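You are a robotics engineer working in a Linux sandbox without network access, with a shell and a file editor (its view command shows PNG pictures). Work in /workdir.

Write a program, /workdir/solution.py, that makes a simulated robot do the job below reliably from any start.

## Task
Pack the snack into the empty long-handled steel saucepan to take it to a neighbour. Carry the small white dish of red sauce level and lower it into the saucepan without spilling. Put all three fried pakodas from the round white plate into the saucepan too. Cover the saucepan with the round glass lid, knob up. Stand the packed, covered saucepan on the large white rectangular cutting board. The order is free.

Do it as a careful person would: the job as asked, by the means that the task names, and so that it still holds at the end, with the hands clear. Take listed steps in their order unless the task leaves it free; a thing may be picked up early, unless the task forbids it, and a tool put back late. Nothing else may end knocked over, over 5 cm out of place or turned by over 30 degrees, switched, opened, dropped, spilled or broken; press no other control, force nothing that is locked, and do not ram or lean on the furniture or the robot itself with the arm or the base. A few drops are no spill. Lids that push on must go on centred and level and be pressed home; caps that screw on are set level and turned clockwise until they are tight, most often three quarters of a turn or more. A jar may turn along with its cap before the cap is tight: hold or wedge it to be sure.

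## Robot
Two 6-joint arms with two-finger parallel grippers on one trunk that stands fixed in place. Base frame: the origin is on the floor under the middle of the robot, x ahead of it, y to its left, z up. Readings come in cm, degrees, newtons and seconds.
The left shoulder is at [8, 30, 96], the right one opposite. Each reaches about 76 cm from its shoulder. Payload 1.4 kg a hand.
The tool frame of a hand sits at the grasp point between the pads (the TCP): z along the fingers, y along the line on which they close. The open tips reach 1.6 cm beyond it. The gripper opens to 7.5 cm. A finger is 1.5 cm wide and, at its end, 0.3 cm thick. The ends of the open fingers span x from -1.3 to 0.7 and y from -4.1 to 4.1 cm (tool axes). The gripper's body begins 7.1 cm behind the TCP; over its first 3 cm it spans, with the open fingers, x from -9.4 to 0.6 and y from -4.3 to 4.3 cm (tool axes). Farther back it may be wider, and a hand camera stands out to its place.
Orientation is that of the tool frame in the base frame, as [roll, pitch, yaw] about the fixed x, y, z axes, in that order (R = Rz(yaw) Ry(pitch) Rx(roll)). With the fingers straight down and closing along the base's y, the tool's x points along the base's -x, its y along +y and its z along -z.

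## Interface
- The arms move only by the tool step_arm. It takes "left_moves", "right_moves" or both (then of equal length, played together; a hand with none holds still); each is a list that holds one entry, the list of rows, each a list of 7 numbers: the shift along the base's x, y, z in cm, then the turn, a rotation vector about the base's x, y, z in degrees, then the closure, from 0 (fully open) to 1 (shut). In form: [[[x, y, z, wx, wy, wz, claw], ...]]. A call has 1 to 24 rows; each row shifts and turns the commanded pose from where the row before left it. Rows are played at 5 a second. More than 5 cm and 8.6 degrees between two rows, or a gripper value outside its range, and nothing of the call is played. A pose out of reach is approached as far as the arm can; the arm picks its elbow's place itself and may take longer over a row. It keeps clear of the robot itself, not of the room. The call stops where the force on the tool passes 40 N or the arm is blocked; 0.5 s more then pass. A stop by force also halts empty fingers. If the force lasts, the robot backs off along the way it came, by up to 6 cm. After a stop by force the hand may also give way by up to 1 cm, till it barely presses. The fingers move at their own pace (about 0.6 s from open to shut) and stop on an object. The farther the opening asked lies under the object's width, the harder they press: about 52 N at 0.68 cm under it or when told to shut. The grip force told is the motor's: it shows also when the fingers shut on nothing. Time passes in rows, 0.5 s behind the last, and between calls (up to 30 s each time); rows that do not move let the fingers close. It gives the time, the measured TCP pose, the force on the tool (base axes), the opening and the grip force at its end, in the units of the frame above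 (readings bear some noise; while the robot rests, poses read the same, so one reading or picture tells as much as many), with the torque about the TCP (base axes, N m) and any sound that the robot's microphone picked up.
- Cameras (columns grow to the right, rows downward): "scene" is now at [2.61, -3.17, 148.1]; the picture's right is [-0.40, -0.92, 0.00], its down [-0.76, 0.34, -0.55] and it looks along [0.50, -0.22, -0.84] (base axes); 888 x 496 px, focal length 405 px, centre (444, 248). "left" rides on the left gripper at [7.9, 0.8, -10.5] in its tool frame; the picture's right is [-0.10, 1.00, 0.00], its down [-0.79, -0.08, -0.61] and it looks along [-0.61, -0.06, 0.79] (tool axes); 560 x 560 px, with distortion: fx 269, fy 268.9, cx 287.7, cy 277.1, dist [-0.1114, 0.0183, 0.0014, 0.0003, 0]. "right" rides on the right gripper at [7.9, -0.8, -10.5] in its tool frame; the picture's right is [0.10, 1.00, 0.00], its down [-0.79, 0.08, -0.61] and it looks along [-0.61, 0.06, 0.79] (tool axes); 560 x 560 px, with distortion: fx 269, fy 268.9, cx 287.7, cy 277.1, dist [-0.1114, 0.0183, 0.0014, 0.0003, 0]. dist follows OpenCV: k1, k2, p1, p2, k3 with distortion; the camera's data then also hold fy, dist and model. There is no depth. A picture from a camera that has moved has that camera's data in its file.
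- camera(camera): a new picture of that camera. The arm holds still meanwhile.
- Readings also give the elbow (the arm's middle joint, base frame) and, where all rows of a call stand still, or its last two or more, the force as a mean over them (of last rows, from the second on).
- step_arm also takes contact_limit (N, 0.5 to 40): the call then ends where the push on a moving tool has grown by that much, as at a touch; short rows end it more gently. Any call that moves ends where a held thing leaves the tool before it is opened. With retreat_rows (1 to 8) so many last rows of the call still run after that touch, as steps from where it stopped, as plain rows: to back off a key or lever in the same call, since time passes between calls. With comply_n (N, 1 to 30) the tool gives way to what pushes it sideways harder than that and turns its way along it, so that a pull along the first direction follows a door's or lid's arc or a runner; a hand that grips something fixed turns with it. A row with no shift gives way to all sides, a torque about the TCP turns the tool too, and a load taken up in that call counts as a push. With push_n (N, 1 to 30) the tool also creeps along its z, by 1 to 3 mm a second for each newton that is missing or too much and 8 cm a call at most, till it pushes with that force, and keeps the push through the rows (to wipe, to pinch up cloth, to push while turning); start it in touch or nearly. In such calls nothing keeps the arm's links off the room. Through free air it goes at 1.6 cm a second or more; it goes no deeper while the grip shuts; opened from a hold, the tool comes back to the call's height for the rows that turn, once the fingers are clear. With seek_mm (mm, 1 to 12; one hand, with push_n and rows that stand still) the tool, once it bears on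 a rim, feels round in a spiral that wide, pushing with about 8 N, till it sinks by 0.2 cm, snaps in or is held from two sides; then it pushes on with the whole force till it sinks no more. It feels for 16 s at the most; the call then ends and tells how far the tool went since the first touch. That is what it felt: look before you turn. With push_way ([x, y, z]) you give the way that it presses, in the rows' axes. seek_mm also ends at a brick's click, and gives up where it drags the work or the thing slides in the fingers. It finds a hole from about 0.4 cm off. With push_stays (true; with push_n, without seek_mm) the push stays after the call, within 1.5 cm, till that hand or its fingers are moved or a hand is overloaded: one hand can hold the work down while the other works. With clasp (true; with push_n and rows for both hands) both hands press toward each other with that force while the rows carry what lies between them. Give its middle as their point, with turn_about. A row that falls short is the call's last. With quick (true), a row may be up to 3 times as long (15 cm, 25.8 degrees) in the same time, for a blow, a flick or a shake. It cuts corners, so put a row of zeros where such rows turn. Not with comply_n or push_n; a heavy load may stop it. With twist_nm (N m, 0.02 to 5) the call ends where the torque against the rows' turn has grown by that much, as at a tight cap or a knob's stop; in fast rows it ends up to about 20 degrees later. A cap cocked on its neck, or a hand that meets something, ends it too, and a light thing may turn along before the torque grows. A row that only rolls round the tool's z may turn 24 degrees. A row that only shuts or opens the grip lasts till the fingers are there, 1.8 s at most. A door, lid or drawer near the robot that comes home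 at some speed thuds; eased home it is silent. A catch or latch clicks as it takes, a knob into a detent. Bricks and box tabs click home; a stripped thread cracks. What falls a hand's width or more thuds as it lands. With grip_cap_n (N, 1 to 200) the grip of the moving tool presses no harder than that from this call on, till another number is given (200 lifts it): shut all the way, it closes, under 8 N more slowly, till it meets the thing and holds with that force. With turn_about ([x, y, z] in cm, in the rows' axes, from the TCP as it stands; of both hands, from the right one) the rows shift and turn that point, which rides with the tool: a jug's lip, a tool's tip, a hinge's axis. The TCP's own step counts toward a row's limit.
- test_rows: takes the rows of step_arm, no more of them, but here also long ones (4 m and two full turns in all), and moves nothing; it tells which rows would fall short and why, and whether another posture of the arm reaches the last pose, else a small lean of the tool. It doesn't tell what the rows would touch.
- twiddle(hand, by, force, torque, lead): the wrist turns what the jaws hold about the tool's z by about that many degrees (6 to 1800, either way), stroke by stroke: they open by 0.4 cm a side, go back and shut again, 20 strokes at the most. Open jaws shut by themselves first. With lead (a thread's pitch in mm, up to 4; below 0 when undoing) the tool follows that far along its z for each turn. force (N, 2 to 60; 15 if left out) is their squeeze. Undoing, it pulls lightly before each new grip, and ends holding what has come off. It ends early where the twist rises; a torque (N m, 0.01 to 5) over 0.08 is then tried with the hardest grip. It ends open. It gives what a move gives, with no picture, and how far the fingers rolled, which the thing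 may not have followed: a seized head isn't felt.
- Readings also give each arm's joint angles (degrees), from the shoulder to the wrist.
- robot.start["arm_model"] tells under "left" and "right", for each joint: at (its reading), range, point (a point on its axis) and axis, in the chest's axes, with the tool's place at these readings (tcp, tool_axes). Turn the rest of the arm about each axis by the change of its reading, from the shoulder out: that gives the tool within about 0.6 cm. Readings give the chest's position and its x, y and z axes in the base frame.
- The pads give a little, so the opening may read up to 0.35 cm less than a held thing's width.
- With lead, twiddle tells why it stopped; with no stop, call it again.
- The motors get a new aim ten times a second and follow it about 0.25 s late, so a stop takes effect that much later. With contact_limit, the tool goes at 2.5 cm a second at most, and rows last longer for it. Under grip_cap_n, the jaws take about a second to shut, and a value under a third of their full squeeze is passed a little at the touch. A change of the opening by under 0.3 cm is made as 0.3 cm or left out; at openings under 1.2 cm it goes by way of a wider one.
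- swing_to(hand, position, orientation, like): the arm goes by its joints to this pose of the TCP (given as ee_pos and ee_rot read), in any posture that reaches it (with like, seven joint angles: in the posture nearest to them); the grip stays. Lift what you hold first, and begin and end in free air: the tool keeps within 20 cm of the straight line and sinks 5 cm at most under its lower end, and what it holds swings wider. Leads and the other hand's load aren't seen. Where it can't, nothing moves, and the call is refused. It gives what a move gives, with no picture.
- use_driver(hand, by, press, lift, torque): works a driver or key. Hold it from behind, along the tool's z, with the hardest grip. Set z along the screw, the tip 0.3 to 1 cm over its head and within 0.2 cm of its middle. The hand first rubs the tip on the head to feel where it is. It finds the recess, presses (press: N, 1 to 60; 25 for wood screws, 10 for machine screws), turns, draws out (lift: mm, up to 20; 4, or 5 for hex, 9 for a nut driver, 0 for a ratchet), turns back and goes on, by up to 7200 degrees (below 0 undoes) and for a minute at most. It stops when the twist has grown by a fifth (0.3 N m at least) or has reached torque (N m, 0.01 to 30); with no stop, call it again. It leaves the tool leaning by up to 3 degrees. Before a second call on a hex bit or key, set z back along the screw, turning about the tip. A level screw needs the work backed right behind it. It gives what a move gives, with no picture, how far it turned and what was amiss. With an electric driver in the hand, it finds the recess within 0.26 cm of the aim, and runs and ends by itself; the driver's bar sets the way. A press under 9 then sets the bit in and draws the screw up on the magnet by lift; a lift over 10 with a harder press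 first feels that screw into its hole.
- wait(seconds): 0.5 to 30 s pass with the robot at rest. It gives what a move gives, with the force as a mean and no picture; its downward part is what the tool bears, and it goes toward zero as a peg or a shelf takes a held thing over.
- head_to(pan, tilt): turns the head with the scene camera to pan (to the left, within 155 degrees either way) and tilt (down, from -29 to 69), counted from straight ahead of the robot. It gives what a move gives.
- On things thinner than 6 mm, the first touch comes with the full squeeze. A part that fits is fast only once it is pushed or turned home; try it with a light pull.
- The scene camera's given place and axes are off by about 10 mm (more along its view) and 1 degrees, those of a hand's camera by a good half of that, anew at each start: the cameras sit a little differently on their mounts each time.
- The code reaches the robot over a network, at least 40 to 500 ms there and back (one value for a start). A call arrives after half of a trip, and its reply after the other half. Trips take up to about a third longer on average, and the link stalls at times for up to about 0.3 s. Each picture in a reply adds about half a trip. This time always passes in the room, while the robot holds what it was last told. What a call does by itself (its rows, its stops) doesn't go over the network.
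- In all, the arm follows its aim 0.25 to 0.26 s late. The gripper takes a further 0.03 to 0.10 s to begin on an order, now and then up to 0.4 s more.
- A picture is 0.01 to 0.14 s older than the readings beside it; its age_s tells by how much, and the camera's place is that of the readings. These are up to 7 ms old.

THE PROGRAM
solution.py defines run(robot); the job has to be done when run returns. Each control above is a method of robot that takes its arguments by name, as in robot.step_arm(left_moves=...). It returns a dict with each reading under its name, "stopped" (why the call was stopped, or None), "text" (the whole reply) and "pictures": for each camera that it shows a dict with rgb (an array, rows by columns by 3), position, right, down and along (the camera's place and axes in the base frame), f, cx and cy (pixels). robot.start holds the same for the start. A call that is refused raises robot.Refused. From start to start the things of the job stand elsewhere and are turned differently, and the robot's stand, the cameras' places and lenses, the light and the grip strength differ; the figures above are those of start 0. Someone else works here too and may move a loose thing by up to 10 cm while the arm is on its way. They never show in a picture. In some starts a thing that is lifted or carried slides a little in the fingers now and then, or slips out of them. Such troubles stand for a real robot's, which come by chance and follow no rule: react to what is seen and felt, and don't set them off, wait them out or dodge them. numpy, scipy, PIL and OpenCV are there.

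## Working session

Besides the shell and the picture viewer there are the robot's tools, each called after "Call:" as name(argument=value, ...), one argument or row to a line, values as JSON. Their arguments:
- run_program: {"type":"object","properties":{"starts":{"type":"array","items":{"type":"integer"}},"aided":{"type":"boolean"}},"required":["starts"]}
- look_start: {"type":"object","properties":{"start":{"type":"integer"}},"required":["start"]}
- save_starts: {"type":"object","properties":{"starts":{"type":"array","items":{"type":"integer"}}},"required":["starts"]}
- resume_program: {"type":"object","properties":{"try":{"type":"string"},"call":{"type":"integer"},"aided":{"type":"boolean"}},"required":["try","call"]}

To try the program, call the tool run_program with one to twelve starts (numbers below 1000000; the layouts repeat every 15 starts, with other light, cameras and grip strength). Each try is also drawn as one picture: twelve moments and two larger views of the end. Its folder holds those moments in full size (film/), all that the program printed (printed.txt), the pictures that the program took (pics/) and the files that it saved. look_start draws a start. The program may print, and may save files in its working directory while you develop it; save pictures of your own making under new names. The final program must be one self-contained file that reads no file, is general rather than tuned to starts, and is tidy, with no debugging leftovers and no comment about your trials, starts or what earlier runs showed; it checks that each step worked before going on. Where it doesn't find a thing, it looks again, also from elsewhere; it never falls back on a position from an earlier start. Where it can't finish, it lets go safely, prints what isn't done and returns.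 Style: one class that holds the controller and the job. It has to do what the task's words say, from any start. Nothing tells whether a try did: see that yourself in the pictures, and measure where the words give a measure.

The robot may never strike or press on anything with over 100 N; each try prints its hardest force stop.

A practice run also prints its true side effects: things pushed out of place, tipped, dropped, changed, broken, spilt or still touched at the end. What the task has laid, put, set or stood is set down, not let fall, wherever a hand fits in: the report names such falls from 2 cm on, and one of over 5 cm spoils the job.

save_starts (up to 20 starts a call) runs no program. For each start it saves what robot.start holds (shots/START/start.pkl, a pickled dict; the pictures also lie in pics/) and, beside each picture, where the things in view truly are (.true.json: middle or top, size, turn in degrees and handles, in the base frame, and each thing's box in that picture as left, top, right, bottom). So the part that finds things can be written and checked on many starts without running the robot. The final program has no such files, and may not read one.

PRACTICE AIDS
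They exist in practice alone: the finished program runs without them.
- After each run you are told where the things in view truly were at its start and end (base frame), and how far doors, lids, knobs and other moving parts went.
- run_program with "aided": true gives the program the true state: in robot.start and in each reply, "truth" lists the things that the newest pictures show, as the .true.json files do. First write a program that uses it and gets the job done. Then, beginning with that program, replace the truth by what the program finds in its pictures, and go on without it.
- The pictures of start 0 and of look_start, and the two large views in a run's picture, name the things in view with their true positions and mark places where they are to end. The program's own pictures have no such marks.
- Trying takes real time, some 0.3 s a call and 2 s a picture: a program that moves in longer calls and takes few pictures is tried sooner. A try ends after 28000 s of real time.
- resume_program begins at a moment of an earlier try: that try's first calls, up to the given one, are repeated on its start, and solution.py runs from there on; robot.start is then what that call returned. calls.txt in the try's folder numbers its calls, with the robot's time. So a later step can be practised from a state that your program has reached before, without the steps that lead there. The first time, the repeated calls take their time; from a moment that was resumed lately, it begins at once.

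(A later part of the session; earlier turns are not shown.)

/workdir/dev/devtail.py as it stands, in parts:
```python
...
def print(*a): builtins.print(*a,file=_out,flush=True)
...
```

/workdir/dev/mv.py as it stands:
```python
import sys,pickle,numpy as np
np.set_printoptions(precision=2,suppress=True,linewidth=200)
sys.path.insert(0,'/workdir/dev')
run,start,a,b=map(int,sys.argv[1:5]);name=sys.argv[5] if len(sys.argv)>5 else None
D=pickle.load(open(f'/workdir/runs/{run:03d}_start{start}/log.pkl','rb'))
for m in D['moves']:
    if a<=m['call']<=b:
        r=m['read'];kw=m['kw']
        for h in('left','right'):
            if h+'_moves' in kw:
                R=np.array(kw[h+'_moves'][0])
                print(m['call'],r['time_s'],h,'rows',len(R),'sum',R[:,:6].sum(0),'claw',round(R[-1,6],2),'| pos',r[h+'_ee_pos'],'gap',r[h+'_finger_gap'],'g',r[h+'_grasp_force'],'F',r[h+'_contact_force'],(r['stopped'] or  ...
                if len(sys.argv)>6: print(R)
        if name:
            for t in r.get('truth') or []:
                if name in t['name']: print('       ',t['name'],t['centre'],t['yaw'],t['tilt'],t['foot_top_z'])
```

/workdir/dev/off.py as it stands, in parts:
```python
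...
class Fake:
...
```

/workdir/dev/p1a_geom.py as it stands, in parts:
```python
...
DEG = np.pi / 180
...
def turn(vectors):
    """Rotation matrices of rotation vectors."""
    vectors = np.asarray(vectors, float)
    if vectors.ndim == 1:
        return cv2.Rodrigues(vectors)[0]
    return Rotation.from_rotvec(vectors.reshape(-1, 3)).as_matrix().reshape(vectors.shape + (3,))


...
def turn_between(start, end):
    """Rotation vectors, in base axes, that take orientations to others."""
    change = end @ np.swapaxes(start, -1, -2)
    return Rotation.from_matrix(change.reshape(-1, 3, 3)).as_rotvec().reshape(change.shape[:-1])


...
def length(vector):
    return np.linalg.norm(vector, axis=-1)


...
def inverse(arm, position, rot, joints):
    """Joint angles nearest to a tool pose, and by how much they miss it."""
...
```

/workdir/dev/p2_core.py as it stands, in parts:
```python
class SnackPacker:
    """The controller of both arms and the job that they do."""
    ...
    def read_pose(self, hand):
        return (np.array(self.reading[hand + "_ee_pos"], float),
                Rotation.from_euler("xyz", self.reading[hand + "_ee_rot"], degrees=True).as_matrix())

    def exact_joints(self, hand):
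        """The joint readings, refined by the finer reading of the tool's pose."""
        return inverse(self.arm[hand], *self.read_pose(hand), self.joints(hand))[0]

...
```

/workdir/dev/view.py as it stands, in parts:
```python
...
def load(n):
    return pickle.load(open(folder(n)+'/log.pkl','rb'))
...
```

View /workdir/runs/023_start26/film.png

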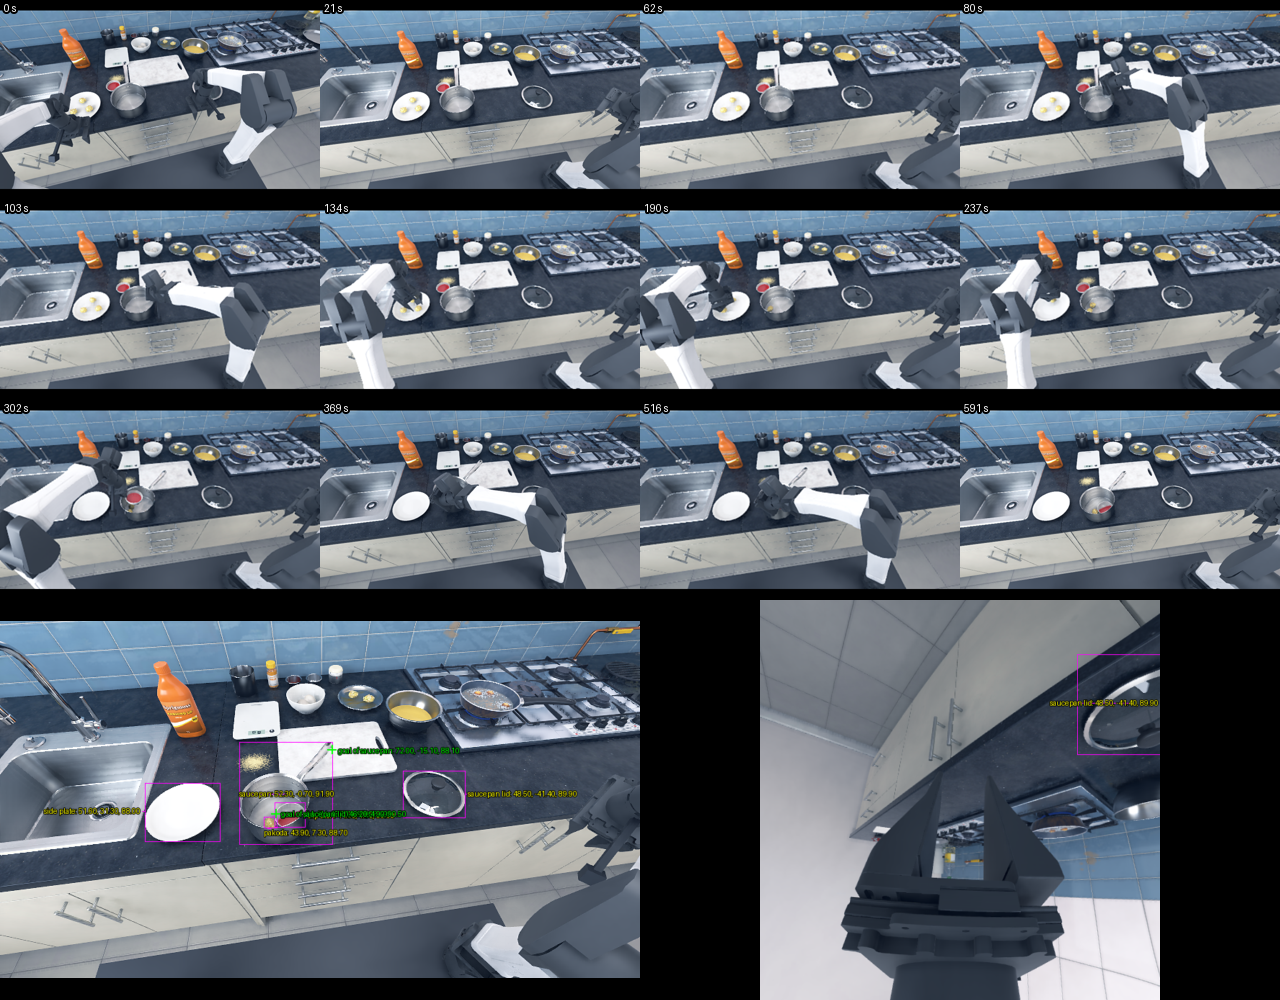

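```bash
cd /workdir/dev; python mv.py 23 26 170 190 saucepan | grep -v "lid" | cut -c1-220; cat > t_j3.py <<'EOF'
import sys,pickle,numpy as np
np.set_printoptions(precision=1,suppress=True,linewidth=200)
sys.path.insert(0,'/workdir/dev')
run,start,a,b=map(int,sys.argv[1:5])
D=pickle.load(open(f'/workdir/runs/{run:03d}_start{start}/log.pkl','rb'))
for m in D['moves']:
    if a<=m['call']<=b:
        r=m['read'];print(m['call'],np.array(r['right_joint angles']),np.array(r['right_ee_rot']),r['right_moment'],r['right_contact_force'])
        if len(sys.argv)>5: print(r['text'])
EOF
python t_j3.py 23 26 170 190; python t_j3.py 23 26 175 175 t
```

```text
170 350.0 right rows 3 sum [0. 0. 0. 0. 0. 0.] claw 1.0 | pos [38.69, 10.72, 95.94] gap 0.6 g 51.4 F [2.7, 2.5, 4.0] 
        saucepan [52.4, -1.4, 92.0] -45.0 1 [86.9, 97.1]
172 352.9 right rows 8 sum [-0.12 -0.    3.96 -0.88 -1.14  0.76] claw 1.0 | pos [37.69, 10.19, 96.45] gap 0.6 g 50.2 F [0.3, -2.0, -7.3] 
        saucepan [51.5, -1.7, 92.5] -44.0 4 [86.8, 98.1]
173 355.1 right rows 7 sum [ 0.88  0.53  3.45  2.82 -4.1  -0.42] claw 1.0 | pos [37.4, 9.93, 96.83] gap 0.6 g 50.9 F [-0.7, -1.7, -9.3] 
        saucepan [51.0, -1.9, 92.7] -43.0 6 [86.8, 98.6]
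174 357.9 right rows 7 sum [ 1.17  0.79  3.07  4.21 -4.92 -0.44] claw 1.0 | pos [36.86, 10.28, 96.5] gap 0.57 g 50.8 F [-1.2, -1.0, -2.8] stopped in row 7 (right hand): the arm was blocked; the comm
        saucepan [50.6, -1.3, 92.2] -43.0 4 [86.4, 98.0]
175 362.8 right rows 18 sum [  5.44   2.2   13.29  12.46 -23.9   -1.44] claw 1.0 | pos [38.43, 11.07, 97.03] gap 0.57 g 50.7 F [-0.7, 0.7, -6.4] stopped in row 18 (right hand): the arm was blocked; the com
        saucepan [52.3, 0.0, 93.0] -42.0 1 [87.7, 98.2]
176 367.9 right rows 19 sum [  4.01   1.06  15.63  15.77 -23.67  -3.6 ] claw 1.0 | pos [41.84, 12.72, 100.42] gap 0.57 g 50.7 F [0.4, 0.4, -6.3] stopped in row 19 (right hand): the arm was blocked; the com
        saucepan [55.7, 1.6, 97.1] -44.0 8 [90.1, 104.2]
179 375.4 right rows 24 sum [ 10.57 -11.46  12.57  10.91 -13.84 -14.48] claw 1.0 | pos [51.22, 2.29, 103.93] gap 0.57 g 51.1 F [0.6, 0.4, -6.9] stopped in row 24 (right hand): the arm was blocked; the com
        saucepan [61.9, -11.4, 100.5] -58.0 10 [93.5, 107.4]
180 381.1 right rows 24 sum [ 13.27 -14.02   6.88   3.98 -10.25 -14.25] claw 1.0 | pos [65.53, -10.67, 109.36] gap 0.57 g 50.8 F [-14.7, -3.8, -14.5] 
        saucepan [73.0, -25.6, 106.4] -72.0 20 [97.7, 115.0]
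181 383.4 right rows 5 sum [ 2.85 -3.07 -0.51 -0.26  1.13 -3.25] claw 1.0 | pos [66.34, -13.3, 102.34] gap 0.57 g 51.2 F [0.6, 0.5, -6.3] stopped in row 5 (right hand): the arm was blocked; the comm
        saucepan [72.1, -28.9, 98.0] -76.0 6 [91.9, 104.1]
182 387.2 right rows 12 sum [  0.81  -1.96   6.86  -4.09 -11.35  -0.26] claw 1.0 | pos [65.51, -14.22, 98.9] gap 0.57 g 50.9 F [1.1, 0.8, -7.0] stopped in row 12 (right hand): the arm was blocked; the com
        saucepan [71.5, -29.7, 94.7] -74.0 1 [89.5, 99.9]
183 393.5 right rows 24 sum [ -8.6    5.95  12.26  -1.59 -17.73   7.79] claw 1.0 | pos [55.78, -8.48, 102.38] gap 0.57 g 51.2 F [1.1, -0.5, -6.0] stopped in row 24 (right hand): the arm was blocked; the com
        saucepan [64.1, -23.3, 98.4] -66.0 1 [93.4, 103.5]
184 399.7 right rows 24 sum [-10.78  13.5    7.06   2.32 -18.76  14.81] claw 1.0 | pos [43.59, 4.24, 100.64] gap 0.6 g 50.7 F [0.8, 0.3, -4.5] stopped in row 24 (right hand): the arm was blocked; the com
        saucepan [56.1, -8.2, 96.9] -49.0 2 [91.3, 102.5]
185 404.8 right rows 18 sum [ -3.61   7.26   8.06   8.05 -13.23   3.94] claw 1.0 | pos [38.69, 10.64, 100.87] gap 0.6 g 50.5 F [-0.1, -0.7, -7.3] stopped in row 18 (right hand): the arm was blocked; the com
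        saucepan [52.4, -0.9, 97.2] -44.0 4 [91.1, 103.3]
186 408.4 right rows 11 sum [ 1.17  0.93  6.85  8.55 -8.73 -0.57] claw 1.0 | pos [38.3, 11.22, 99.3] gap 0.6 g 50.5 F [-1.0, -0.1, -7.1] stopped in row 11 (right hand): the arm was blocked; the com
        saucepan [51.7, -0.5, 95.0] -45.0 1 [89.9, 100.2]
187 412.2 right rows 11 sum [  1.83  -0.15   9.02   7.98 -12.24   0.87] claw 1.0 | pos [38.27, 10.74, 99.04] gap 0.63 g 51.0 F [-0.1, -0.2, -6.5] stopped in row 11 (right hand): the arm was blocked; the com
        saucepan [51.8, -0.6, 93.7] -44.0 3 [88.0, 99.4]
188 416.1 right rows 12 sum [  2.16   0.3   10.13   8.26 -16.09  -0.9 ] claw 1.0 | pos [38.49, 10.75, 99.0] gap 0.63 g 51.0 F [0.1, 0.1, -7.4] stopped in row 12 (right hand): the arm was blocked; the com
        saucepan [52.3, -0.3, 94.0] -43.0 3 [88.7, 99.3]
189 419.9 right rows 12 sum [  2.02   0.26  11.07  10.21 -16.16  -3.18] claw 1.0 | pos [39.45, 10.87, 100.34] gap 0.63 g 50.8 F [0.2, 0.7, -5.6] stopped in row 12 (right hand): the arm was blocked; the com
        saucepan [53.1, -0.6, 95.8] -45.0 1 [90.5, 101.1]
190 424.0 right rows 13 sum [  0.18  -0.02   9.28   8.86 -12.02  -0.35] claw 1.0 | pos [38.42, 10.73, 100.8] gap 0.63 g 51.6 F [0.4, 0.1, -6.5] stopped in row 13 (right hand): the arm was blocked; the com
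        saucepan [52.2, -0.7, 96.1] -44.0 1 [90.9, 101.3]
170 [ 50.6  19.6   0.  101.9   3.   85.9  -7.8] [-172.7   55.2 -115.6] [-0.35, 0.81, -0.02] [2.7, 2.5, 4.0]
172 [50.9 19.5  0.  97.6 12.2 85.3 -8.4] [-174.5   50.6 -115.8] [0.68, 0.14, 0.05] [0.3, -2.0, -7.3]
173 [51.1 19.4  0.  95.9 15.6 85.5 -8.5] [-174.7   49.  -115.9] [0.61, 0.38, 0.01] [-0.7, -1.7, -9.3]
174 [51.2 19.7  0.  96.  15.5 84.1 -6.9] [-178.    49.  -118.3] [0.39, 0.23, 0.0] [-1.2, -1.0, -2.8]
175 [50.9 21.6  0.  93.5 14.2 84.7 -9.8] [-173.2   50.6 -113.6] [0.66, 0.48, -0.02] [-0.7, 0.7, -6.4]
176 [ 50.4  23.2   0.   89.3   8.4  88.  -11.8] [-162.8   57.6 -107.2] [0.71, 0.45, -0.05] [0.4, 0.4, -6.3]
179 [ 35.5  20.9   0.   86.   11.9  87.1 -11.1] [-163.3   59.8 -122. ] [0.8, 0.3, 0.0] [0.6, 0.4, -6.9]
180 [ 17.4  32.3   0.   64.9  11.6  83.9 -14.8] [-147.    67.5 -121.1] [0.74, 0.11, 0.01] [-14.7, -3.8, -14.5]
181 [ 14.1  41.4   0.   55.8  24.8  82.  -10.9] [-170.5   57.9 -145.3] [0.83, -0.02, -0.02] [0.6, 0.5, -6.3]
182 [ 13.1  43.5   0.   56.1  28.5  80.  -13.1] [-173.    52.3 -145.5] [0.83, 0.0, -0.04] [1.1, 0.8, -7.0]
183 [ 21.5  23.7   0.   79.5  24.4  80.4 -13.4] [-172.    52.5 -136.4] [0.8, 0.13, -0.03] [1.1, -0.5, -6.0]
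184 [ 41.6  14.5   0.   97.5  12.8  84.3 -12.7] [-167.6   54.3 -116.3] [0.61, 0.37, 0.01] [0.8, 0.3, -4.5]
185 [ 51.6  16.4   0.   95.8  11.1  88.7 -10.2] [-166.1   55.6 -110.1] [0.73, 0.41, -0.04] [-0.1, -0.7, -7.3]
186 [51.9 18.3  0.  95.7 10.8 88.  -7.5] [-171.2   54.8 -114.9] [0.75, 0.4, -0.01] [-1.0, -0.1, -7.1]
187 [50.7 18.2  0.  95.6 12.1 85.  -8. ] [-173.9   54.  -115.6] [0.71, 0.41, -0.03] [-0.1, -0.2, -6.5]
188 [50.6 18.6  0.  95.2 12.4 84.8 -9.9] [-171.6   53.6 -112.5] [0.71, 0.42, -0.02] [0.1, 0.1, -7.4]
189 [ 50.7  18.2   0.   94.2  11.2  87.4 -10. ] [-167.7   55.5 -111.4] [0.67, 0.34, -0.01] [0.2, 0.7, -5.6]
190 [51.4 16.6  0.  95.1 12.1 87.2 -9.4] [-169.    55.5 -111.9] [0.73, 0.4, -0.02] [0.4, 0.1, -6.5]
175 [50.9 21.6  0.  93.5 14.2 84.7 -9.8] [-173.2   50.6 -113.6] [0.66, 0.48, -0.02] [-0.7, 0.7, -6.4]
time_s: 362.8
left_ee_pos: [19.44, 53.58, 105.46]
left_ee_rot: [-179.4, 28.6, -121.3]
left_contact_force: [0.0, -0.6, 0.6]
left_moment: [0.02, 0.03, 0.02]
left_finger_gap: 1.53
left_grasp_force: 0.0
left_joint angles: [-61.0, -14.6, 0.0, 102.0, 64.1, 88.3, -2.1]
left_elbow: [3.7, 25.91, 121.49]
right_ee_pos: [38.43, 11.07, 97.03]
right_ee_rot: [-173.2, 50.6, -113.6]
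right_contact_force: [-0.7, 0.7, -6.4]
right_moment: [0.66, 0.48, -0.02]
right_finger_gap: 0.57
right_grasp_force: 50.7
right_joint angles: [50.9, 21.6, 0.0, 93.5, 14.2, 84.7, -9.8]
right_elbow: [13.39, -20.89, 120.5]
right joints allow a turn about the tool's z of: [130.0, -100.0]
chest position: [0.01, 0.02, 96.0]
chest axes: [[1.0, 0.0, -0.0002], [0.0, 1.0, 0.0], [0.0002, 0.0, 1.0]]
head pan, tilt: [-8.0, 51.9]
stops so far: 3
stopped in row 18 (right hand): the arm was blocked; the commanded pose is now the measured one
```

```bash
cd /workdir/dev; cat t_bl2.py; cat > t_bl3.py <<'EOF'
exec(open('off.py').read())
np.set_printoptions(precision=1,suppress=True,linewidth=200)
for d in sorted(sum([glob.glob(f'../runs/{int(r):03d}_start*') for r in sys.argv[1].split(',')],[])):
    D=pickle.load(open(d+'/log.pkl','rb'));r=Fake();r.start=D['start'];b=SnackPacker(r);h='right'
    aim=b.read_pose(h);out=[];last=D['start']
    for m in D['moves']:
        R=m['read'];b.reading=R
        if h+'_moves' in m['kw']:
            rows=np.array(m['kw'][h+'_moves'][0])
            for row in rows: aim=aim[0]+row[:3],turn(row[3:6]*DEG)@aim[1]
            p,Q=b.read_pose(h)
            if rows[-1,6]==1 and .4<R['right_finger_gap']<1.4:
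                q=b.exact_joints(h);qa,miss=inverse(b.arm[h],*aim,q)
                T={t['name']:t for t in R.get('truth') or []}.get('saucepan')
                out.append(f"  {m['call']} n{len(rows)} lag {length(aim[0]-p):.1f} {aim[0]-p} rot {length(turn_between(Q,aim[1]))/DEG:.0f} dq {(qa-q)/DEG} q {q/DEG} M {R['right_moment']} "+(f"t{T['tilt']} z{T['foot_top_z'][0]}" if T else '')+(' BLOCK' if R['stopped'] else ''))
        if R['stopped']: aim=b.read_pose(h)
    print(d);print('\n'.join(out[int(sys.argv[2]):int(sys.argv[3]) or None]))
EOF
python t_bl3.py 23 -11 -2 | cut -c1-190
```

```text
import sys,pickle,glob,re,numpy as np
exec(open('p1a_geom.py').read())
np.set_printoptions(precision=1,suppress=True,linewidth=200)
h='right'
for d in sorted(glob.glob('/workdir/runs/014_start*')+glob.glob('/workdir/runs/021_start*')):
    D=pickle.load(open(d+'/log.pkl','rb'))
    S=D['start'];arm=read_arm(S['arm_model'][h],np.array(S['chest position']))
    def rp(r): return np.array(r[h+'_ee_pos'],float),Rotation.from_euler('xyz',r[h+'_ee_rot'],degrees=True).as_matrix()
    aim=rp(D['start']);last=aim;rows=[];lq=arm.at
    for m in D['moves']:
        r=m['read'];kw=m['kw']
        q=np.array(r[h+'_joint angles'])[JOINTS]*DEG
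        if h+'_moves' in kw:
            R=np.array(kw[h+'_moves'][0])
            for row in R: aim=aim[0]+row[:3],turn(row[3:6]*DEG)@aim[1]
            if r['stopped'] and 'blocked' in r['stopped']:
                print('   B',m['call'],'err if still',(inverse(arm,*aim,lq)[0]-lq)/DEG,'rot',round(length(turn_between(last[1],aim[1]))/DEG,1),'after',(inverse(arm,*aim,q)[0]-q)/DEG)
            elif length(aim[0]-rp(r)[0])>2.5:
                rows.append(np.r_[np.abs(inverse(arm,*aim,q)[0]-q)/DEG,length(aim[0]-rp(r)[0]),length(turn_between(rp(r)[1],aim[1]))/DEG])
        last=rp(r);lq=q
        if r['stopped']: aim=rp(r)
    if rows: print(d[14:],np.max(rows,axis=0))
../runs/023_start12
  49 n4 lag 2.9 [0.6 1.5 2.4] rot 6 dq [ 0.1 -0.9 -0.8 -3.2 -3.3  2.4] q [ 19.6  18.7 104.3   7.6  70.6  -8.4] M [-0.37, -0.34, -0.06] t2 z86.9
  50 n7 lag 0.7 [-0.1  0.  -0.7] rot 2 dq [-0.1  0.7  0.1 -0.  -0.3  1.2] q [ 19.5  18.9 104.1   8.1  70.6  -9.7] M [-0.25, -0.25, 0.0] t1 z86.9
  193 n3 lag 0.5 [-0.2 -0.1 -0.4] rot 1 dq [-0.1  0.3  0.2  0.2 -0.1  0.9] q [ 19.7  17.8 105.8   7.   72.7  -7.6] M [-0.4, -0.19, -0.1] t2 z86.9
  195 n8 lag 3.3 [0.6 0.8 3.2] rot 5 dq [-0.2 -2.2 -1.8 -0.6 -1.9  2.5] q [ 19.9  17.7 101.3  16.9  74.3  -8.1] M [-0.13, -0.73, 0.05] t6 z86.9
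  196 n7 lag 5.6 [1.1 1.6 5.3] rot 9 dq [-0.2 -3.  -2.5 -3.1 -3.7  3.2] q [19.8 16.8 99.5 18.5 74.6 -7. ] M [-0.4, -0.6, -0.01] t5 z88.4
  197 n6 lag 6.2 [1.  1.7 5.9] rot 10 dq [-0.1 -3.3 -2.4 -4.1 -4.3  3.2] q [19.7 16.3 98.7 16.7 73.2 -6.2] M [-0.45, -0.55, -0.03] t3 z90.0
  200 n24 lag 6.7 [2.8 0.4 6.1] rot 12 dq [-0.2 -1.4 -4.5 -4.9 -1.1  3.3] q [  0.3  32.8  72.6  26.3 111.2  18.5] M [-0.67, 0.01, 0.0] t4 z89.7
  201 n3 lag 6.7 [2.8 0.3 6.1] rot 13 dq [-0.1 -1.5 -4.3 -5.4 -0.8  3.3] q [ -0.8  36.2  66.8  29.6 113.5  20.2] M [-0.63, 0.07, 0.01] t5 z89.6
  202 n5 lag 7.1 [2.8 0.4 6.5] rot 13 dq [-0.1 -1.9 -3.9 -6.  -1.6  3.3] q [ -3.   41.2  58.7  32.7 111.9  26.6] M [-0.71, 0.16, -0.03] t1 z91.3
../runs/023_start14
  50 n8 lag 0.7 [ 0.1  0.1 -0.7] rot 2 dq [ 0.1  1.7 -1.8  1.1  0.2  0.8] q [ 19.9  46.1  57.9  48.9  45.1 -45.9] M [-0.25, -0.26, -0.05] t2 z86.9
  188 n3 lag 0.6 [ 0.1  0.2 -0.6] rot 1 dq [ 0.   1.2 -0.6 -0.  -0.3  0.9] q [ 20.5  18.7 104.7   8.2  72.6  -5.9] M [-0.45, -0.01, -0.11] t2 z86.9
  190 n8 lag 3.2 [0.9 1.3 2.8] rot 5 dq [ 0.  -0.8 -2.9 -0.5 -2.4  2.4] q [ 20.5  18.6 100.1  18.   74.7  -6.7] M [-0.14, -0.68, 0.01] t5 z86.9
  191 n7 lag 5.5 [1.2 2.  5. ] rot 9 dq [ 0.  -2.1 -3.3 -2.8 -4.2  3. ] q [20.5 18.6 97.8 19.6 74.6 -5.7] M [-0.4, -0.62, -0.04] t5 z88.1
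  192 n6 lag 6.4 [1.3 2.1 5.9] rot 10 dq [ 0.1 -2.5 -3.4 -4.  -4.5  3.1] q [20.5 17.7 97.4 18.5 73.1 -5. ] M [-0.49, -0.59, -0.05] t4 z89.5
  195 n24 lag 6.8 [3.  0.8 6.1] rot 12 dq [ 0.3 -1.3 -4.7 -5.1 -1.   2.9] q [  1.4  35.1  69.7  28.5 111.5  20.4] M [-0.66, 0.01, 0.01] t4 z89.5
  196 n3 lag 6.9 [3.1 0.7 6.2] rot 13 dq [ 0.3 -1.3 -4.7 -5.5 -0.7  3. ] q [  0.5  38.5  64.   31.8 113.9  22. ] M [-0.61, 0.06, 0.03] t5 z89.2
  197 n5 lag 7.2 [3.  0.7 6.5] rot 14 dq [ 0.2 -1.7 -4.2 -6.1 -1.2  3.3] q [ -1.8  43.2  56.1  34.8 112.   28. ] M [-0.73, 0.26, 0.03] t1 z90.9
  200 n8 lag 6.4 [2.6 0.8 5.8] rot 12 dq [ 0.1 -2.7 -1.4 -6.6 -2.1  3.1] q [ -2.2  42.1  65.6  24.5 110.9  27.9] M [-0.58, 0.48, -0.02] t3 z88.0
../runs/023_start17
  218 n3 lag 0.7 [ 0.  -0.2  0.7] rot 1 dq [-0.  -0.9  0.2  0.2  0.1 -1.2] q [ 51.6  31.6  87.6   5.1 107.4  -3.9] M [0.27, 0.44, 0.04] t2 z86.9
  220 n8 lag 4.3 [1.1 0.2 4.1] rot 6 dq [ 0.2 -2.4 -1.7 -1.6  2.4 -2.7] q [ 51.5  31.5  82.5  15.8 105.3  -3.2] M [0.71, -0.01, -0.01] t5 z86.6
  221 n7 lag 6.7 [1.9 0.5 6.4] rot 11 dq [ 0.3 -3.3 -2.  -5.1  4.4 -3.7] q [ 51.5  31.5  80.3  17.3 105.5  -4.1] M [0.7, 0.28, 0.05] t4 z87.9
  222 n6 lag 7.7 [1.9 0.2 7.4] rot 12 dq [ 0.1 -4.  -1.6 -6.5  4.2 -4.2] q [ 51.9  31.4  79.6  15.1 107.7  -4.8] M [0.68, 0.39, 0.03] t3 z89.5
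  225 n24 lag 7.6 [ 2.7 -0.3  7.1] rot 13 dq [-0.2 -1.8 -3.8 -6.7  1.9 -3.8] q [ 17.5  37.1  67.3  19.4  84.1 -16.4] M [0.7, 0.11, -0.04] t3 z90.2
  226 n8 lag 7.9 [ 2.4 -0.4  7.5] rot 14 dq [ 0.  -2.3 -3.2 -7.4  1.9 -3.5] q [  9.5  50.3  44.4  29.8  78.5 -19. ] M [0.64, 0.28, 0.04] t4 z89.4
  227 n4 lag 8.2 [ 2.5 -0.6  7.8] rot 15 dq [-0.2 -2.7 -2.4 -8.5  1.8 -3.7] q [  9.3  51.   43.8  29.7  78.1 -24.6] M [0.69, 0.16, -0.03] t1 z91.4
../runs/023_start20
  48 n9 lag 4.5 [2.6 1.5 3.3] rot 10 dq [-0.5 -1.2 -1.4 -6.8  0.5  1.5] q [ 37.8   6.4 116.7  20.  122.9  47.1] M [-0.47, 0.23, 0.04] t1 z86.6
  49 n9 lag 0.7 [ 0.3  0.1 -0.6] rot 1 dq [-0.6  0.9  0.1 -1.1 -1.   0.7] q [ 37.6   6.5 117.3  18.6 122.5  45.1] M [-0.26, -0.1, 0.01] t1 z86.8
  198 n3 lag 0.3 [ 0.1  0.  -0.3] rot 1 dq [ 0.   0.6 -0.3  0.2 -0.1 -1.1] q [ 52.5  18.3 105.3   8.6 104.    5.3] M [0.38, 0.38, 0.08] t1 z87.0
  200 n8 lag 3.2 [1.3 0.4 2.9] rot 5 dq [ 0.1 -1.6 -1.9 -1.   2.3 -2.6] q [ 52.5  18.2 100.4  18.9 101.5   5.7] M [0.65, 0.13, 0.02] t6 z86.7
  201 n7 lag 5.8 [2.4 0.6 5.3] rot 10 dq [-0.  -3.  -2.3 -4.   4.5 -3.7] q [ 52.7  18.   98.9  20.3 101.6   5. ] M [0.68, 0.52, 0.06] t6 z87.7
  202 n6 lag 6.9 [2.6 0.5 6.4] rot 12 dq [-0.2 -3.6 -2.3 -5.4  4.8 -4.2] q [ 52.7  17.5  98.4  18.5 103.4   4.1] M [0.68, 0.53, 0.04] t3 z89.3
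  205 n24 lag 7.0 [ 3.  -0.5  6.3] rot 13 dq [-0.4 -2.  -3.3 -6.3  2.4 -3.7] q [16.6 30.7 77.  23.  85.3 -8.5] M [0.72, 0.14, -0.05] t2 z90.4
  206 n9 lag 7.5 [ 2.7 -0.9  7. ] rot 13 dq [-0.4 -2.2 -3.8 -5.8  2.1 -3.7] q [  8.3  46.3  51.6  32.6  81.7 -10.3] M [0.75, 0.12, -0.05] t3 z89.7
  207 n4 lag 8.0 [ 2.6 -1.   7.4] rot 14 dq [-0.4 -2.8 -3.5 -6.1  2.  -4.1] q [  7.1  46.4  51.   33.6  80.5 -14.4] M [0.76, 0.2, -0.07] t1 z90.9
../runs/023_start23
  51 n8 lag 0.9 [-0.2 -0.1 -0.8] rot 1 dq [0.1 0.9 0.3 0.3 0.2 0.8] q [ 39.   14.  107.3  20.5 123.6  46.6] M [0.01, 0.64, 0.02] t3 z86.8
  189 n3 lag 0.7 [ 0.  -0.2 -0.7] rot 2 dq [ 0.2  0.7  0.2 -0.2  0.8 -1.2] q [ 49.3  21.3 101.4   7.8  95.6  -2.7] M [0.27, 0.52, 0.04] t2 z86.9
  191 n8 lag 3.0 [1.2 0.4 2.7] rot 5 dq [ 0.3 -1.5 -1.5 -1.2  2.4 -2.4] q [49.2 21.3 96.8 17.6 94.2 -3.2] M [0.68, 0.2, -0.07] t5 z86.7
  192 n7 lag 6.2 [2.5 1.2 5.6] rot 11 dq [ 0.3 -3.  -2.2 -5.4  3.9 -3.2] q [49.2 21.1 95.2 20.6 94.3 -3.7] M [0.63, 0.57, -0.02] t7 z86.8
  193 n7 lag 7.5 [2.6 1.1 7. ] rot 13 dq [ 0.4 -3.7 -2.4 -6.4  4.5 -3.3] q [49.2 20.9 94.6 17.1 95.1 -4.6] M [0.56, 0.63, 0.04] t4 z88.9
  194 n4 lag 7.6 [2.4 0.9 7.1] rot 13 dq [ 0.2 -3.7 -2.4 -6.5  4.1 -3.3] q [49.4 19.7 94.4 16.7 96.4 -4.6] M [0.56, 0.63, 0.06] t4 z90.5
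  197 n24 lag 6.9 [ 2.9 -0.3  6.2] rot 13 dq [-0.  -2.  -2.8 -7.1  2.5 -3.8] q [ 15.6  31.   74.9  23.4  83.6 -11. ] M [0.73, 0.32, -0.08] t1 z92.1
  198 n9 lag 7.3 [ 2.8 -0.8  6.7] rot 13 dq [-0.3 -1.9 -3.6 -6.7  2.  -3.7] q [  7.7  45.2  51.9  32.6  82.  -12. ] M [0.74, 0.19, -0.03] t1 z91.6
  199 n4 lag 7.4 [ 2.9 -0.7  6.8] rot 14 dq [-0.1 -2.4 -2.5 -7.8  2.2 -3.7] q [  5.8  46.9  49.4  35.   79.8 -16.4] M [0.71, 0.34, -0.11] t1 z91.7
../runs/023_start26
  222 n11 lag 10.1 [2.1 0.4 9.9] rot 17 dq [ 0.2 -6.8 -1.6 -7.8  4.3 -3.8] q [50.7 17.4 96.7 11.8 85.1 -9.7] M [0.58, 0.41, -0.03] t2 z88.9 BLOCK
  223 n13 lag 9.6 [1.5 0.1 9.4] rot 16 dq [ 0.4 -6.9 -0.8 -7.6  4.  -3.7] q [50.8 18.  94.4 11.3 86.9 -9.7] M [0.71, 0.46, -0.03] t1 z90.5 BLOCK
  224 n12 lag 8.9 [1.2 0.2 8.8] rot 16 dq [ 0.6 -7.   0.2 -7.9  4.  -3.5] q [50.8 17.3 94.7 12.2 86.7 -9.3] M [0.7, 0.41, 0.01] t3 z89.9 BLOCK
  225 n11 lag 9.1 [1.5 0.3 9. ] rot 16 dq [ 0.4 -7.1  0.1 -8.2  3.8 -3.8] q [51.2 17.3 95.9 12.  86.7 -9. ] M [0.53, 0.46, -0.01] t4 z88.9 BLOCK
  226 n11 lag 9.6 [1.7 0.5 9.5] rot 17 dq [ 0.3 -6.7 -1.  -8.   3.3 -4.1] q [51.1 17.2 96.7 11.3 86.8 -8.9] M [0.66, 0.42, 0.02] t4 z88.6 BLOCK
  227 n12 lag 9.7 [1.7 0.3 9.5] rot 17 dq [ 0.2 -7.  -0.6 -8.2  3.5 -4.1] q [51.  17.9 95.1 11.7 86.2 -9.1] M [0.67, 0.43, 0.0] t3 z89.1 BLOCK
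  228 n12 lag 9.8 [1.6 0.  9.6] rot 17 dq [ 0.2 -7.5 -0.4 -7.8  4.  -3.9] q [50.9 17.9 95.3 11.3 85.9 -9.6] M [0.77, 0.44, -0.01] t3 z89.0 BLOCK
  229 n12 lag 9.6 [1.4 0.  9.5] rot 16 dq [ 0.4 -7.6 -0.1 -7.7  4.  -3.7] q [50.8 17.6 95.2 11.6 86.5 -9.5] M [0.75, 0.44, -0.04] t3 z89.3 BLOCK
  230 n12 lag 9.7 [1.6 0.4 9.6] rot 17 dq [ 0.5 -6.9 -0.8 -8.1  4.  -3.9] q [51.  16.7 96.3 12.1 86.5 -9.1] M [0.7, 0.43, 0.01] t4 z89.1 BLOCK
../runs/023_start27
  49 n7 lag 0.7 [-0.2 -0.  -0.7] rot 1 dq [-0.1  0.5  0.6 -0.5 -0.2  1. ] q [ 19.7  19.1 104.3   7.6  70.9  -9.5] M [-0.3, -0.1, -0.02] t1 z86.9
  227 n3 lag 0.6 [ 0.  -0.3 -0.5] rot 2 dq [-0.   0.5  0.1  0.1  0.5 -1. ] q [ 51.   22.5  98.8  11.6 114.4  11.4] M [0.31, 0.31, 0.08] t2 z86.8
  229 n8 lag 3.3 [1.2 0.2 3. ] rot 5 dq [ 0.1 -1.4 -2.3 -0.5  2.5 -2.9] q [ 51.   22.4  94.6  21.3 112.7  12. ] M [0.71, -0.16, -0.07] t6 z86.6
  230 n7 lag 5.2 [1.7 0.1 4.9] rot 8 dq [ 0.1 -2.7 -2.5 -2.5  4.4 -3.4] q [ 51.1  22.4  91.8  22.4 112.7  10.3] M [0.73, 0.13, 0.03] t5 z88.3
  231 n5 lag 5.7 [ 1.7 -0.   5.5] rot 9 dq [ 0.1 -3.2 -2.2 -3.4  4.5 -3.6] q [ 51.1  21.6  91.3  21.4 114.5  10. ] M [0.72, 0.18, 0.1] t3 z90.0
  234 n24 lag 6.3 [ 2.9 -0.1  5.6] rot 13 dq [-0.3 -1.8 -3.5 -5.9 -0.5 -3. ] q [  4.3  28.5  78.2  30.4  58.  -32.2] M [0.51, 0.17, -0.01] t8 z87.5
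  235 n7 lag 6.1 [ 2.5 -0.1  5.5] rot 13 dq [-0.2 -1.5 -4.4 -4.8 -1.6 -3.2] q [ -3.8  44.   51.9  47.5  48.4 -43.2] M [0.42, 0.26, -0.06] t10 z86.6
  236 n6 lag 6.5 [ 2.8 -0.   5.8] rot 15 dq [ 0.1 -2.  -3.5 -6.3 -0.6 -3.8] q [ -3.2  44.7  50.5  49.2  49.4 -52.9] M [0.51, 0.38, 0.0] t4 z89.1
  238 n8 lag 5.7 [ 2.8 -0.1  5. ] rot 13 dq [ 0.1 -2.  -2.  -6.5 -0.1 -3.1] q [ -2.5  41.4  63.8  36.2  51.7 -53.5] M [0.15, 0.67, -0.04] t4 z86.8
../runs/023_start30
  48 n8 lag 3.0 [-0.6  1.1  2.7] rot 4 dq [ 0.3 -2.3 -0.2 -0.9 -2.8  3.3] q [ 20.   34.5  78.1  26.9  52.7 -27.4] M [-0.11, -0.49, 0.08] t2 z86.9
  49 n7 lag 0.7 [-0.3  0.2 -0.6] rot 2 dq [0.3 0.6 0.1 0.1 0.2 1.2] q [ 19.8  34.7  78.3  26.6  52.7 -28.2] M [-0.26, -0.32, -0.02] t1 z86.9
  162 n3 lag 0.2 [ 0.1 -0.  -0.2] rot 1 dq [ 0.2  0.6 -0.6  0.5  0.6 -0.9] q [ 51.8  25.8  93.9  13.1 112.6  12.2] M [0.49, 0.11, 0.07] t2 z86.9
  164 n8 lag 3.7 [1.3 0.7 3.3] rot 6 dq [ 0.4 -1.  -3.  -1.   3.1 -2.6] q [ 51.5  25.7  89.7  22.7 110.5  12.5] M [0.72, -0.06, -0.12] t6 z86.5
  165 n7 lag 5.0 [1.5 0.4 4.8] rot 8 dq [ 0.6 -2.2 -2.7 -2.5  4.9 -2.7] q [ 51.5  25.9  86.5  22.3 111.   10.5] M [0.72, 0.11, 0.02] t4 z89.0
  166 n5 lag 5.5 [1.3 0.2 5.4] rot 9 dq [ 0.7 -3.2 -2.1 -2.7  5.  -2.7] q [ 51.7  25.4  86.3  21.4 112.9  10.4] M [0.71, 0.15, 0.03] t4 z90.0
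  169 n24 lag 5.9 [2.5 0.1 5.4] rot 12 dq [ 0.  -2.5 -2.2 -6.2 -0.1 -2.6] q [  5.9  27.2  80.6  28.2  57.9 -30.1] M [0.54, 0.19, -0.11] t6 z89.6
  170 n8 lag 5.5 [2.  0.1 5.1] rot 12 dq [-0.1 -3.2 -0.8 -6.6 -1.6 -2.4] q [ -3.8  44.1  51.2  48.4  46.6 -43.9] M [0.46, 0.23, -0.06] t7 z89.0
  171 n6 lag 5.7 [2.2 0.2 5.3] rot 13 dq [ 0.3 -3.9  0.7 -8.3 -0.5 -2.6] q [ -3.5  44.8  50.3  49.6  47.3 -53.7] M [0.47, 0.31, 0.05] t2 z90.9
../runs/023_start33
  49 n8 lag 0.6 [ 0.2  0.2 -0.6] rot 1 dq [-0.1  1.2 -0.3 -0.5 -0.3  1.2] q [ 22.   12.7 112.4   3.4  77.8  -2.6] M [-0.36, -0.13, -0.02] t1 z86.9
  223 n3 lag 0.4 [-0.1  0.1 -0.4] rot 1 dq [ 0.   0.6 -0.1 -0.  -0.1  1.2] q [ 20.7  14.7 109.7   5.   72.8  -6.8] M [-0.38, -0.23, -0.07] t1 z86.9
  225 n8 lag 3.3 [0.8 1.  3. ] rot 5 dq [-0.1 -1.5 -2.1 -1.1 -2.   2.4] q [ 20.9  14.6 104.7  15.7  74.5  -7.2] M [-0.18, -0.71, 0.03] t6 z86.8
  226 n7 lag 5.5 [1.  1.8 5.1] rot 9 dq [-0.1 -3.  -2.2 -3.6 -4.   3.4] q [ 20.8  14.5 102.4  16.9  74.8  -6.7] M [-0.45, -0.67, -0.03] t5 z88.1
  227 n6 lag 5.7 [0.7 1.8 5.3] rot 10 dq [-0.1 -3.  -2.  -4.1 -4.5  3.5] q [ 20.8  13.2 102.   14.7  73.4  -5.6] M [-0.52, -0.59, -0.08] t2 z90.4
  230 n24 lag 6.5 [2.6 0.4 5.9] rot 13 dq [-0.2 -2.3 -2.5 -6.5 -1.2  3.1] q [  0.5  32.3  73.5  25.5 110.3  19.5] M [-0.65, 0.18, 0.04] t4 z88.4
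  231 n3 lag 6.7 [2.7 0.3 6.1] rot 13 dq [-0.3 -2.4 -2.6 -6.6 -1.4  2.9] q [ -0.3  35.7  68.1  28.3 113.1  21.4] M [-0.63, 0.0, 0.0] t5 z88.0
  232 n5 lag 7.1 [2.7 0.4 6.5] rot 14 dq [-0.1 -2.3 -2.9 -6.9 -1.6  3.5] q [ -2.8  39.9  60.9  30.3 110.8  26.1] M [-0.68, 0.13, -0.02] t2 z90.4
  234 n8 lag 6.2 [2.4 0.5 5.7] rot 13 dq [-0.2 -3.  -0.2 -7.9 -2.2  3.2] q [ -3.   39.6  68.6  21.5 109.8  26.5] M [-0.45, 0.57, 0.04] t3 z87.4
../runs/023_start39
  49 n9 lag 2.6 [0.  1.  2.5] rot 4 dq [-0.  -1.5 -0.8 -1.3 -3.   2.5] q [ 20.7  26.8  90.7  16.7  60.2 -16.7] M [-0.14, -0.47, 0.0] t2 z87.0
  50 n7 lag 0.6 [-0.3 -0.2 -0.5] rot 2 dq [-0.3  0.4  0.1  0.7 -0.6  0.9] q [ 20.7  27.   91.   16.4  60.5 -18.1] M [-0.18, -0.27, 0.01] t1 z86.9
  182 n3 lag 0.6 [-0.  -0.4  0.4] rot 2 dq [-0.6 -0.9 -0.1  1.4 -0.8  1.3] q [ 52.1  24.2  95.3  12.8 112.6  12.5] M [0.47, 0.12, 0.1] t1 z87.0
  184 n8 lag 4.0 [1.2 0.  3.8] rot 5 dq [-0.5 -2.6 -2.2 -0.2  1.5 -0.3] q [ 52.2  24.   90.9  22.5 110.7  12.8] M [0.78, -0.1, -0.06] t6 z86.7
  185 n7 lag 5.8 [ 1.6 -0.2  5.5] rot 8 dq [-0.5 -3.8 -2.3 -1.6  3.  -0.6] q [ 52.3  23.9  88.8  22.1 111.4  11.3] M [0.75, 0.17, 0.07] t4 z88.5
  186 n5 lag 6.2 [ 1.5 -0.3  6. ] rot 9 dq [-0.5 -4.2 -2.1 -2.3  3.2 -0.6] q [ 52.2  23.   88.5  21.4 112.9  10.8] M [0.71, 0.2, 0.05] t2 z90.0
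  189 n24 lag 6.3 [ 2.6 -0.3  5.7] rot 10 dq [-0.8 -0.9 -6.2 -2.2 -0.9 -1.3] q [  5.4  26.   80.9  28.1  56.7 -29.5] M [0.53, 0.16, -0.05] t8 z89.0
  190 n8 lag 5.9 [ 2.1 -0.4  5.5] rot 10 dq [ -0.6   1.1 -10.1   0.4  -2.1  -1.7] q [ -4.2  43.4  51.   48.4  45.6 -43.1] M [0.43, 0.27, -0.04] t9 z88.5
  191 n6 lag 5.8 [ 2.2 -0.3  5.4] rot 11 dq [-0.2 -0.  -7.8 -1.3 -0.6 -1.9] q [ -3.7  44.2  49.7  50.5  46.7 -54. ] M [0.49, 0.34, 0.03] t2 z91.0
../runs/023_start41
  289 n12 lag 10.5 [ 2.   0.5 10.3] rot 18 dq [ 0.  -6.7 -1.5 -8.8  3.6 -3.8] q [51.3 17.6 96.  10.7 85.9 -9.6] M [0.18, 0.37, -0.02] t5 z85.4 BLOCK
  290 n12 lag 10.3 [ 2.2  0.2 10. ] rot 18 dq [-0.2 -6.9 -0.8 -9.5  3.6 -4.5] q [51.3 17.2 95.9 11.3 85.7 -8.9] M [0.35, 0.3, -0.04] t6 z85.1 BLOCK
  291 n12 lag 10.0 [1.8 0.1 9.8] rot 18 dq [ 0.  -7.4 -0.1 -9.1  3.5 -4.5] q [50.8 17.4 96.2 10.1 85.7 -9.8] M [0.23, 0.44, -0.01] t5 z85.2 BLOCK
  292 n12 lag 9.7 [1.6 0.1 9.6] rot 17 dq [ 0.4 -7.1 -0.5 -8.1  4.2 -4.1] q [ 50.8  16.6  97.2   9.7  85.2 -10.1] M [0.32, 0.43, 0.01] t6 z85.1 BLOCK
  293 n12 lag 9.6 [1.5 0.4 9.5] rot 16 dq [ 0.5 -6.7 -1.1 -7.6  4.  -3.6] q [ 51.   16.5  97.4  10.1  86.1 -10.4] M [0.24, 0.49, -0.02] t5 z85.3 BLOCK
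  294 n12 lag 9.6 [1.6 0.7 9.4] rot 16 dq [ 0.5 -6.2 -1.8 -7.6  3.6 -2.9] q [ 51.2  16.4  97.4  10.7  86.5 -10.3] M [0.18, 0.44, -0.03] t5 z85.4 BLOCK
  295 n12 lag 9.3 [1.8 0.8 9.1] rot 16 dq [ 0.2 -5.6 -1.7 -8.   3.1 -3.2] q [51.4 16.4 96.8 11.  86.6 -9.1] M [0.15, 0.43, 0.03] t6 z85.0 BLOCK
  296 n11 lag 8.8 [1.8 0.3 8.6] rot 15 dq [-0.2 -5.7 -1.4 -7.   2.4 -3.8] q [51.5 17.  96.6  9.6 86.3 -8.9] M [-0.02, 0.41, -0.07] t6 z84.9 BLOCK
  297 n11 lag 7.4 [1.1 0.2 7.3] rot 12 dq [-0.  -5.1 -1.1 -5.3  1.8 -2.4] q [ 50.8  16.2  96.6   8.9  86.2 -10.9] M [-0.37, 0.26, -0.15] t9 z84.2 BLOCK
../runs/023_start7
  49 n4 lag 2.6 [1.4 0.9 2. ] rot 6 dq [-0.2 -0.9 -1.4 -2.7  0.6  1.5] q [ 41.7  10.4 110.   30.8 135.2  63.8] M [-0.34, 0.08, -0.01] t2 z86.3
  50 n7 lag 0.7 [-0.2  0.  -0.7] rot 2 dq [-0.1  1.  -0.5  1.4 -1.   0.8] q [ 41.8  10.5 109.8  31.2 135.1  63.7] M [-0.18, -0.21, 0.02] t2 z86.3
  270 n3 lag 0.8 [-0.3 -0.2 -0.7] rot 2 dq [ 0.3  0.3  0.8 -0.2  0.3 -1.2] q [ 50.8  18.6 104.2   8.3 107.4   6.4] M [0.35, 0.47, 0.05] t1 z87.0
  272 n8 lag 2.8 [0.8 0.1 2.6] rot 5 dq [ 0.3 -1.8 -1.3 -0.5  2.5 -2.7] q [ 50.9  18.5  99.6  18.3 105.4   6.1] M [0.71, 0.11, -0.05] t6 z86.7
  273 n7 lag 5.8 [2.2 0.4 5.4] rot 10 dq [ 0.1 -3.3 -2.1 -3.9  4.5 -3.8] q [ 51.1  18.4  97.8  21.2 105.4   5.6] M [0.69, 0.39, -0.02] t7 z87.1
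  274 n7 lag 6.6 [2.4 0.3 6.1] rot 11 dq [-0.  -3.3 -2.2 -5.4  4.8 -3.9] q [ 51.   17.4  96.9  18.8 107.    4.4] M [0.69, 0.5, 0.04] t4 z89.6
  277 n24 lag 6.9 [ 2.8 -0.5  6.3] rot 12 dq [-0.2 -2.  -3.2 -6.   2.5 -3.8] q [15.5 33.  73.2 23.9 89.9 -7.2] M [0.75, 0.24, -0.09] t2 z90.4
  278 n8 lag 7.2 [ 2.6 -0.6  6.7] rot 13 dq [ 0.1 -2.3 -2.9 -6.6  2.6 -3.8] q [ 8.3 47.4 49.1 33.9 86.7 -8.7] M [0.71, 0.08, -0.08] t2 z89.7
  279 n4 lag 7.6 [ 2.5 -0.7  7.1] rot 13 dq [-0.  -2.9 -2.3 -7.2  2.5 -3.7] q [  7.6  47.4  49.1  33.8  85.8 -13.2] M [0.7, 0.24, -0.03] t2 z90.9
```

```bash
cd /workdir/dev; cat e11.py; cat e9.py; cat sheet.py; cd ..; python dev/sheet.py 3 - 0.7 23:26:44,45,46 23:20:49,50,51; grep -n "stand_on_board/take/lift" runs/023_start20/out.txt
```

```text
def main(b):
    rng=np.random.default_rng(int(abs(b.reading['left_ee_pos'][0])*1000))
    b.prepare();b.survey();h='left'
    for roll in (-60,60): b.look_at(h,'plate',roll=roll*DEG)
    b.see_loose(b.look_at(h,'plate'))
    grip=GRIPS['pakoda']
    for k in range(24):
        try:
            if k%8==0: b.loose=b.loose[1:]+b.loose[:1]
            PAKODA_IN_HAND[0]=(0.03,-0.45,-0.85)[k%3]
            b.claw[h]=1-grip.gap/7.5
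            G=b.grasps(h,'pakoda');i=(G.scores+rng.gumbel(size=len(G.scores))*0.5-3*np.arccos(-G.rots[:,2,2])).argmax()
            p,R=G.positions[i],G.rots[i]
            b.travel(h,p+3.5*UP,R);b.move(h,p+3.5*UP,R,within=0.45)
            was=b.loose[0];place=b.find(b.picture(h),'pakoda')
            if place is None or flat(place-was)>1.5:
                b.see_loose(b.look_at(h,'plate'));continue
            p=p+place-was
            b.move(h,p,R,pace=0.9,within=0.25)
            c0,t0=b.true('pakoda',place);b.set_gap(h,0,3);g0=b.gap(h);f0=b.reading[h+'_grasp_force'];c1,t1=b.true('pakoda',c0)
            up=[np.r_[0,0,0.6,0,0,0]]*4;shake=[np.r_[s,0,0,0,0,0] for s in (1,-1,-1,1,1,-1,-1,1)]+[np.zeros(6)]*4
            st=b.play({h:up+shake});g1=b.gap(h);c2,t2=b.true('pakoda',c1);pic=len(b.spy.log);b.picture(h)
            print(f"TRIAL x {PAKODA_IN_HAND[0]} size {t0['size'][0]} ang {wrap(2*(bearing(R[:,1])-t0['yaw']*DEG))/2/DEG:.0f} t0 {t0['tilt']} tool {np.arccos(-R[2,2])/DEG:.0f} g0 {g0:.2f} F {f0} g1 {g1:.2f} st {int(bool(st))} moved {' '.join(f'{x:.2f}' for x in (c1-c0)@R)} dyaw {t1['yaw']-t0['yaw']:.0f} tilt {t1['tilt']} {t2['tilt']} pic {pic}")
            b.move(h,p+0.15*UP,R,pace=0.9,within=0.5);b.set_gap(h,max(g1+1,4));b.move(h,p+3.5*UP,R,within=1)
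            b.loose[0]=at_height(place+b.true('pakoda',c2)[0]-c0,place[2])
        except Setback as e:
            print('Setback',e);b.see_loose(b.look_at(h,'plate'))
def main(b):
    Dev.SNAP=('pakoda','dish')
    def bt(n):
        if n=='pakoda': GRIPS[n].force=(5,12,30)[min(len(b.packed),2)]
    b.before_take=bt
    b.do_job()
"""sheet.py cols crop(x0,y0,x1,y1 or -) scale RUN:START:idx ...  -> pics/v.png (uses pics/ of the run)"""
import sys,glob,cv2,numpy as np
cols=int(sys.argv[1]);crop=None if sys.argv[2]=='-' else eval(sys.argv[2]);sc=float(sys.argv[3]);ims=[]
for a in sys.argv[4:]:
    r,s,idx=a.split(':');fs=sorted(glob.glob(f'/workdir/runs/{int(r):03d}_start{s}/pics/*.png'));fs=[f for f in fs if not f.split('/')[-1].startswith('000')]
    for i in idx.split(','):
        im=cv2.imread(fs[int(i)])
        if crop and im.shape[0]==im.shape[1]: im=im[crop[1]:crop[3],crop[0]:crop[2]]
        im=cv2.resize(im,None,fx=sc,fy=sc,interpolation=cv2.INTER_AREA if sc<1 else cv2.INTER_CUBIC)
        cv2.putText(im,f'{s}:{i}',(3,14),0,0.5,(0,255,0),1);ims.append(im)
h=max(i.shape[0] for i in ims);w=max(i.shape[1] for i in ims)
out=np.zeros((h*-(-len(ims)//cols),w*cols,3),np.uint8)
for k,i in enumerate(ims): out[k//cols*h:k//cols*h+i.shape[0],k%cols*w:k%cols*w+i.shape[1]]=i
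cv2.imwrite('/workdir/pics/v.png',out)
196:  pic 49 [199 360.3s] right stand_on_board/take/lift
199:  pic 50 [203 366.7s] right stand_on_board/take/lift
200:  pic 51 [204 366.7s] scene stand_on_board/take/lift
```

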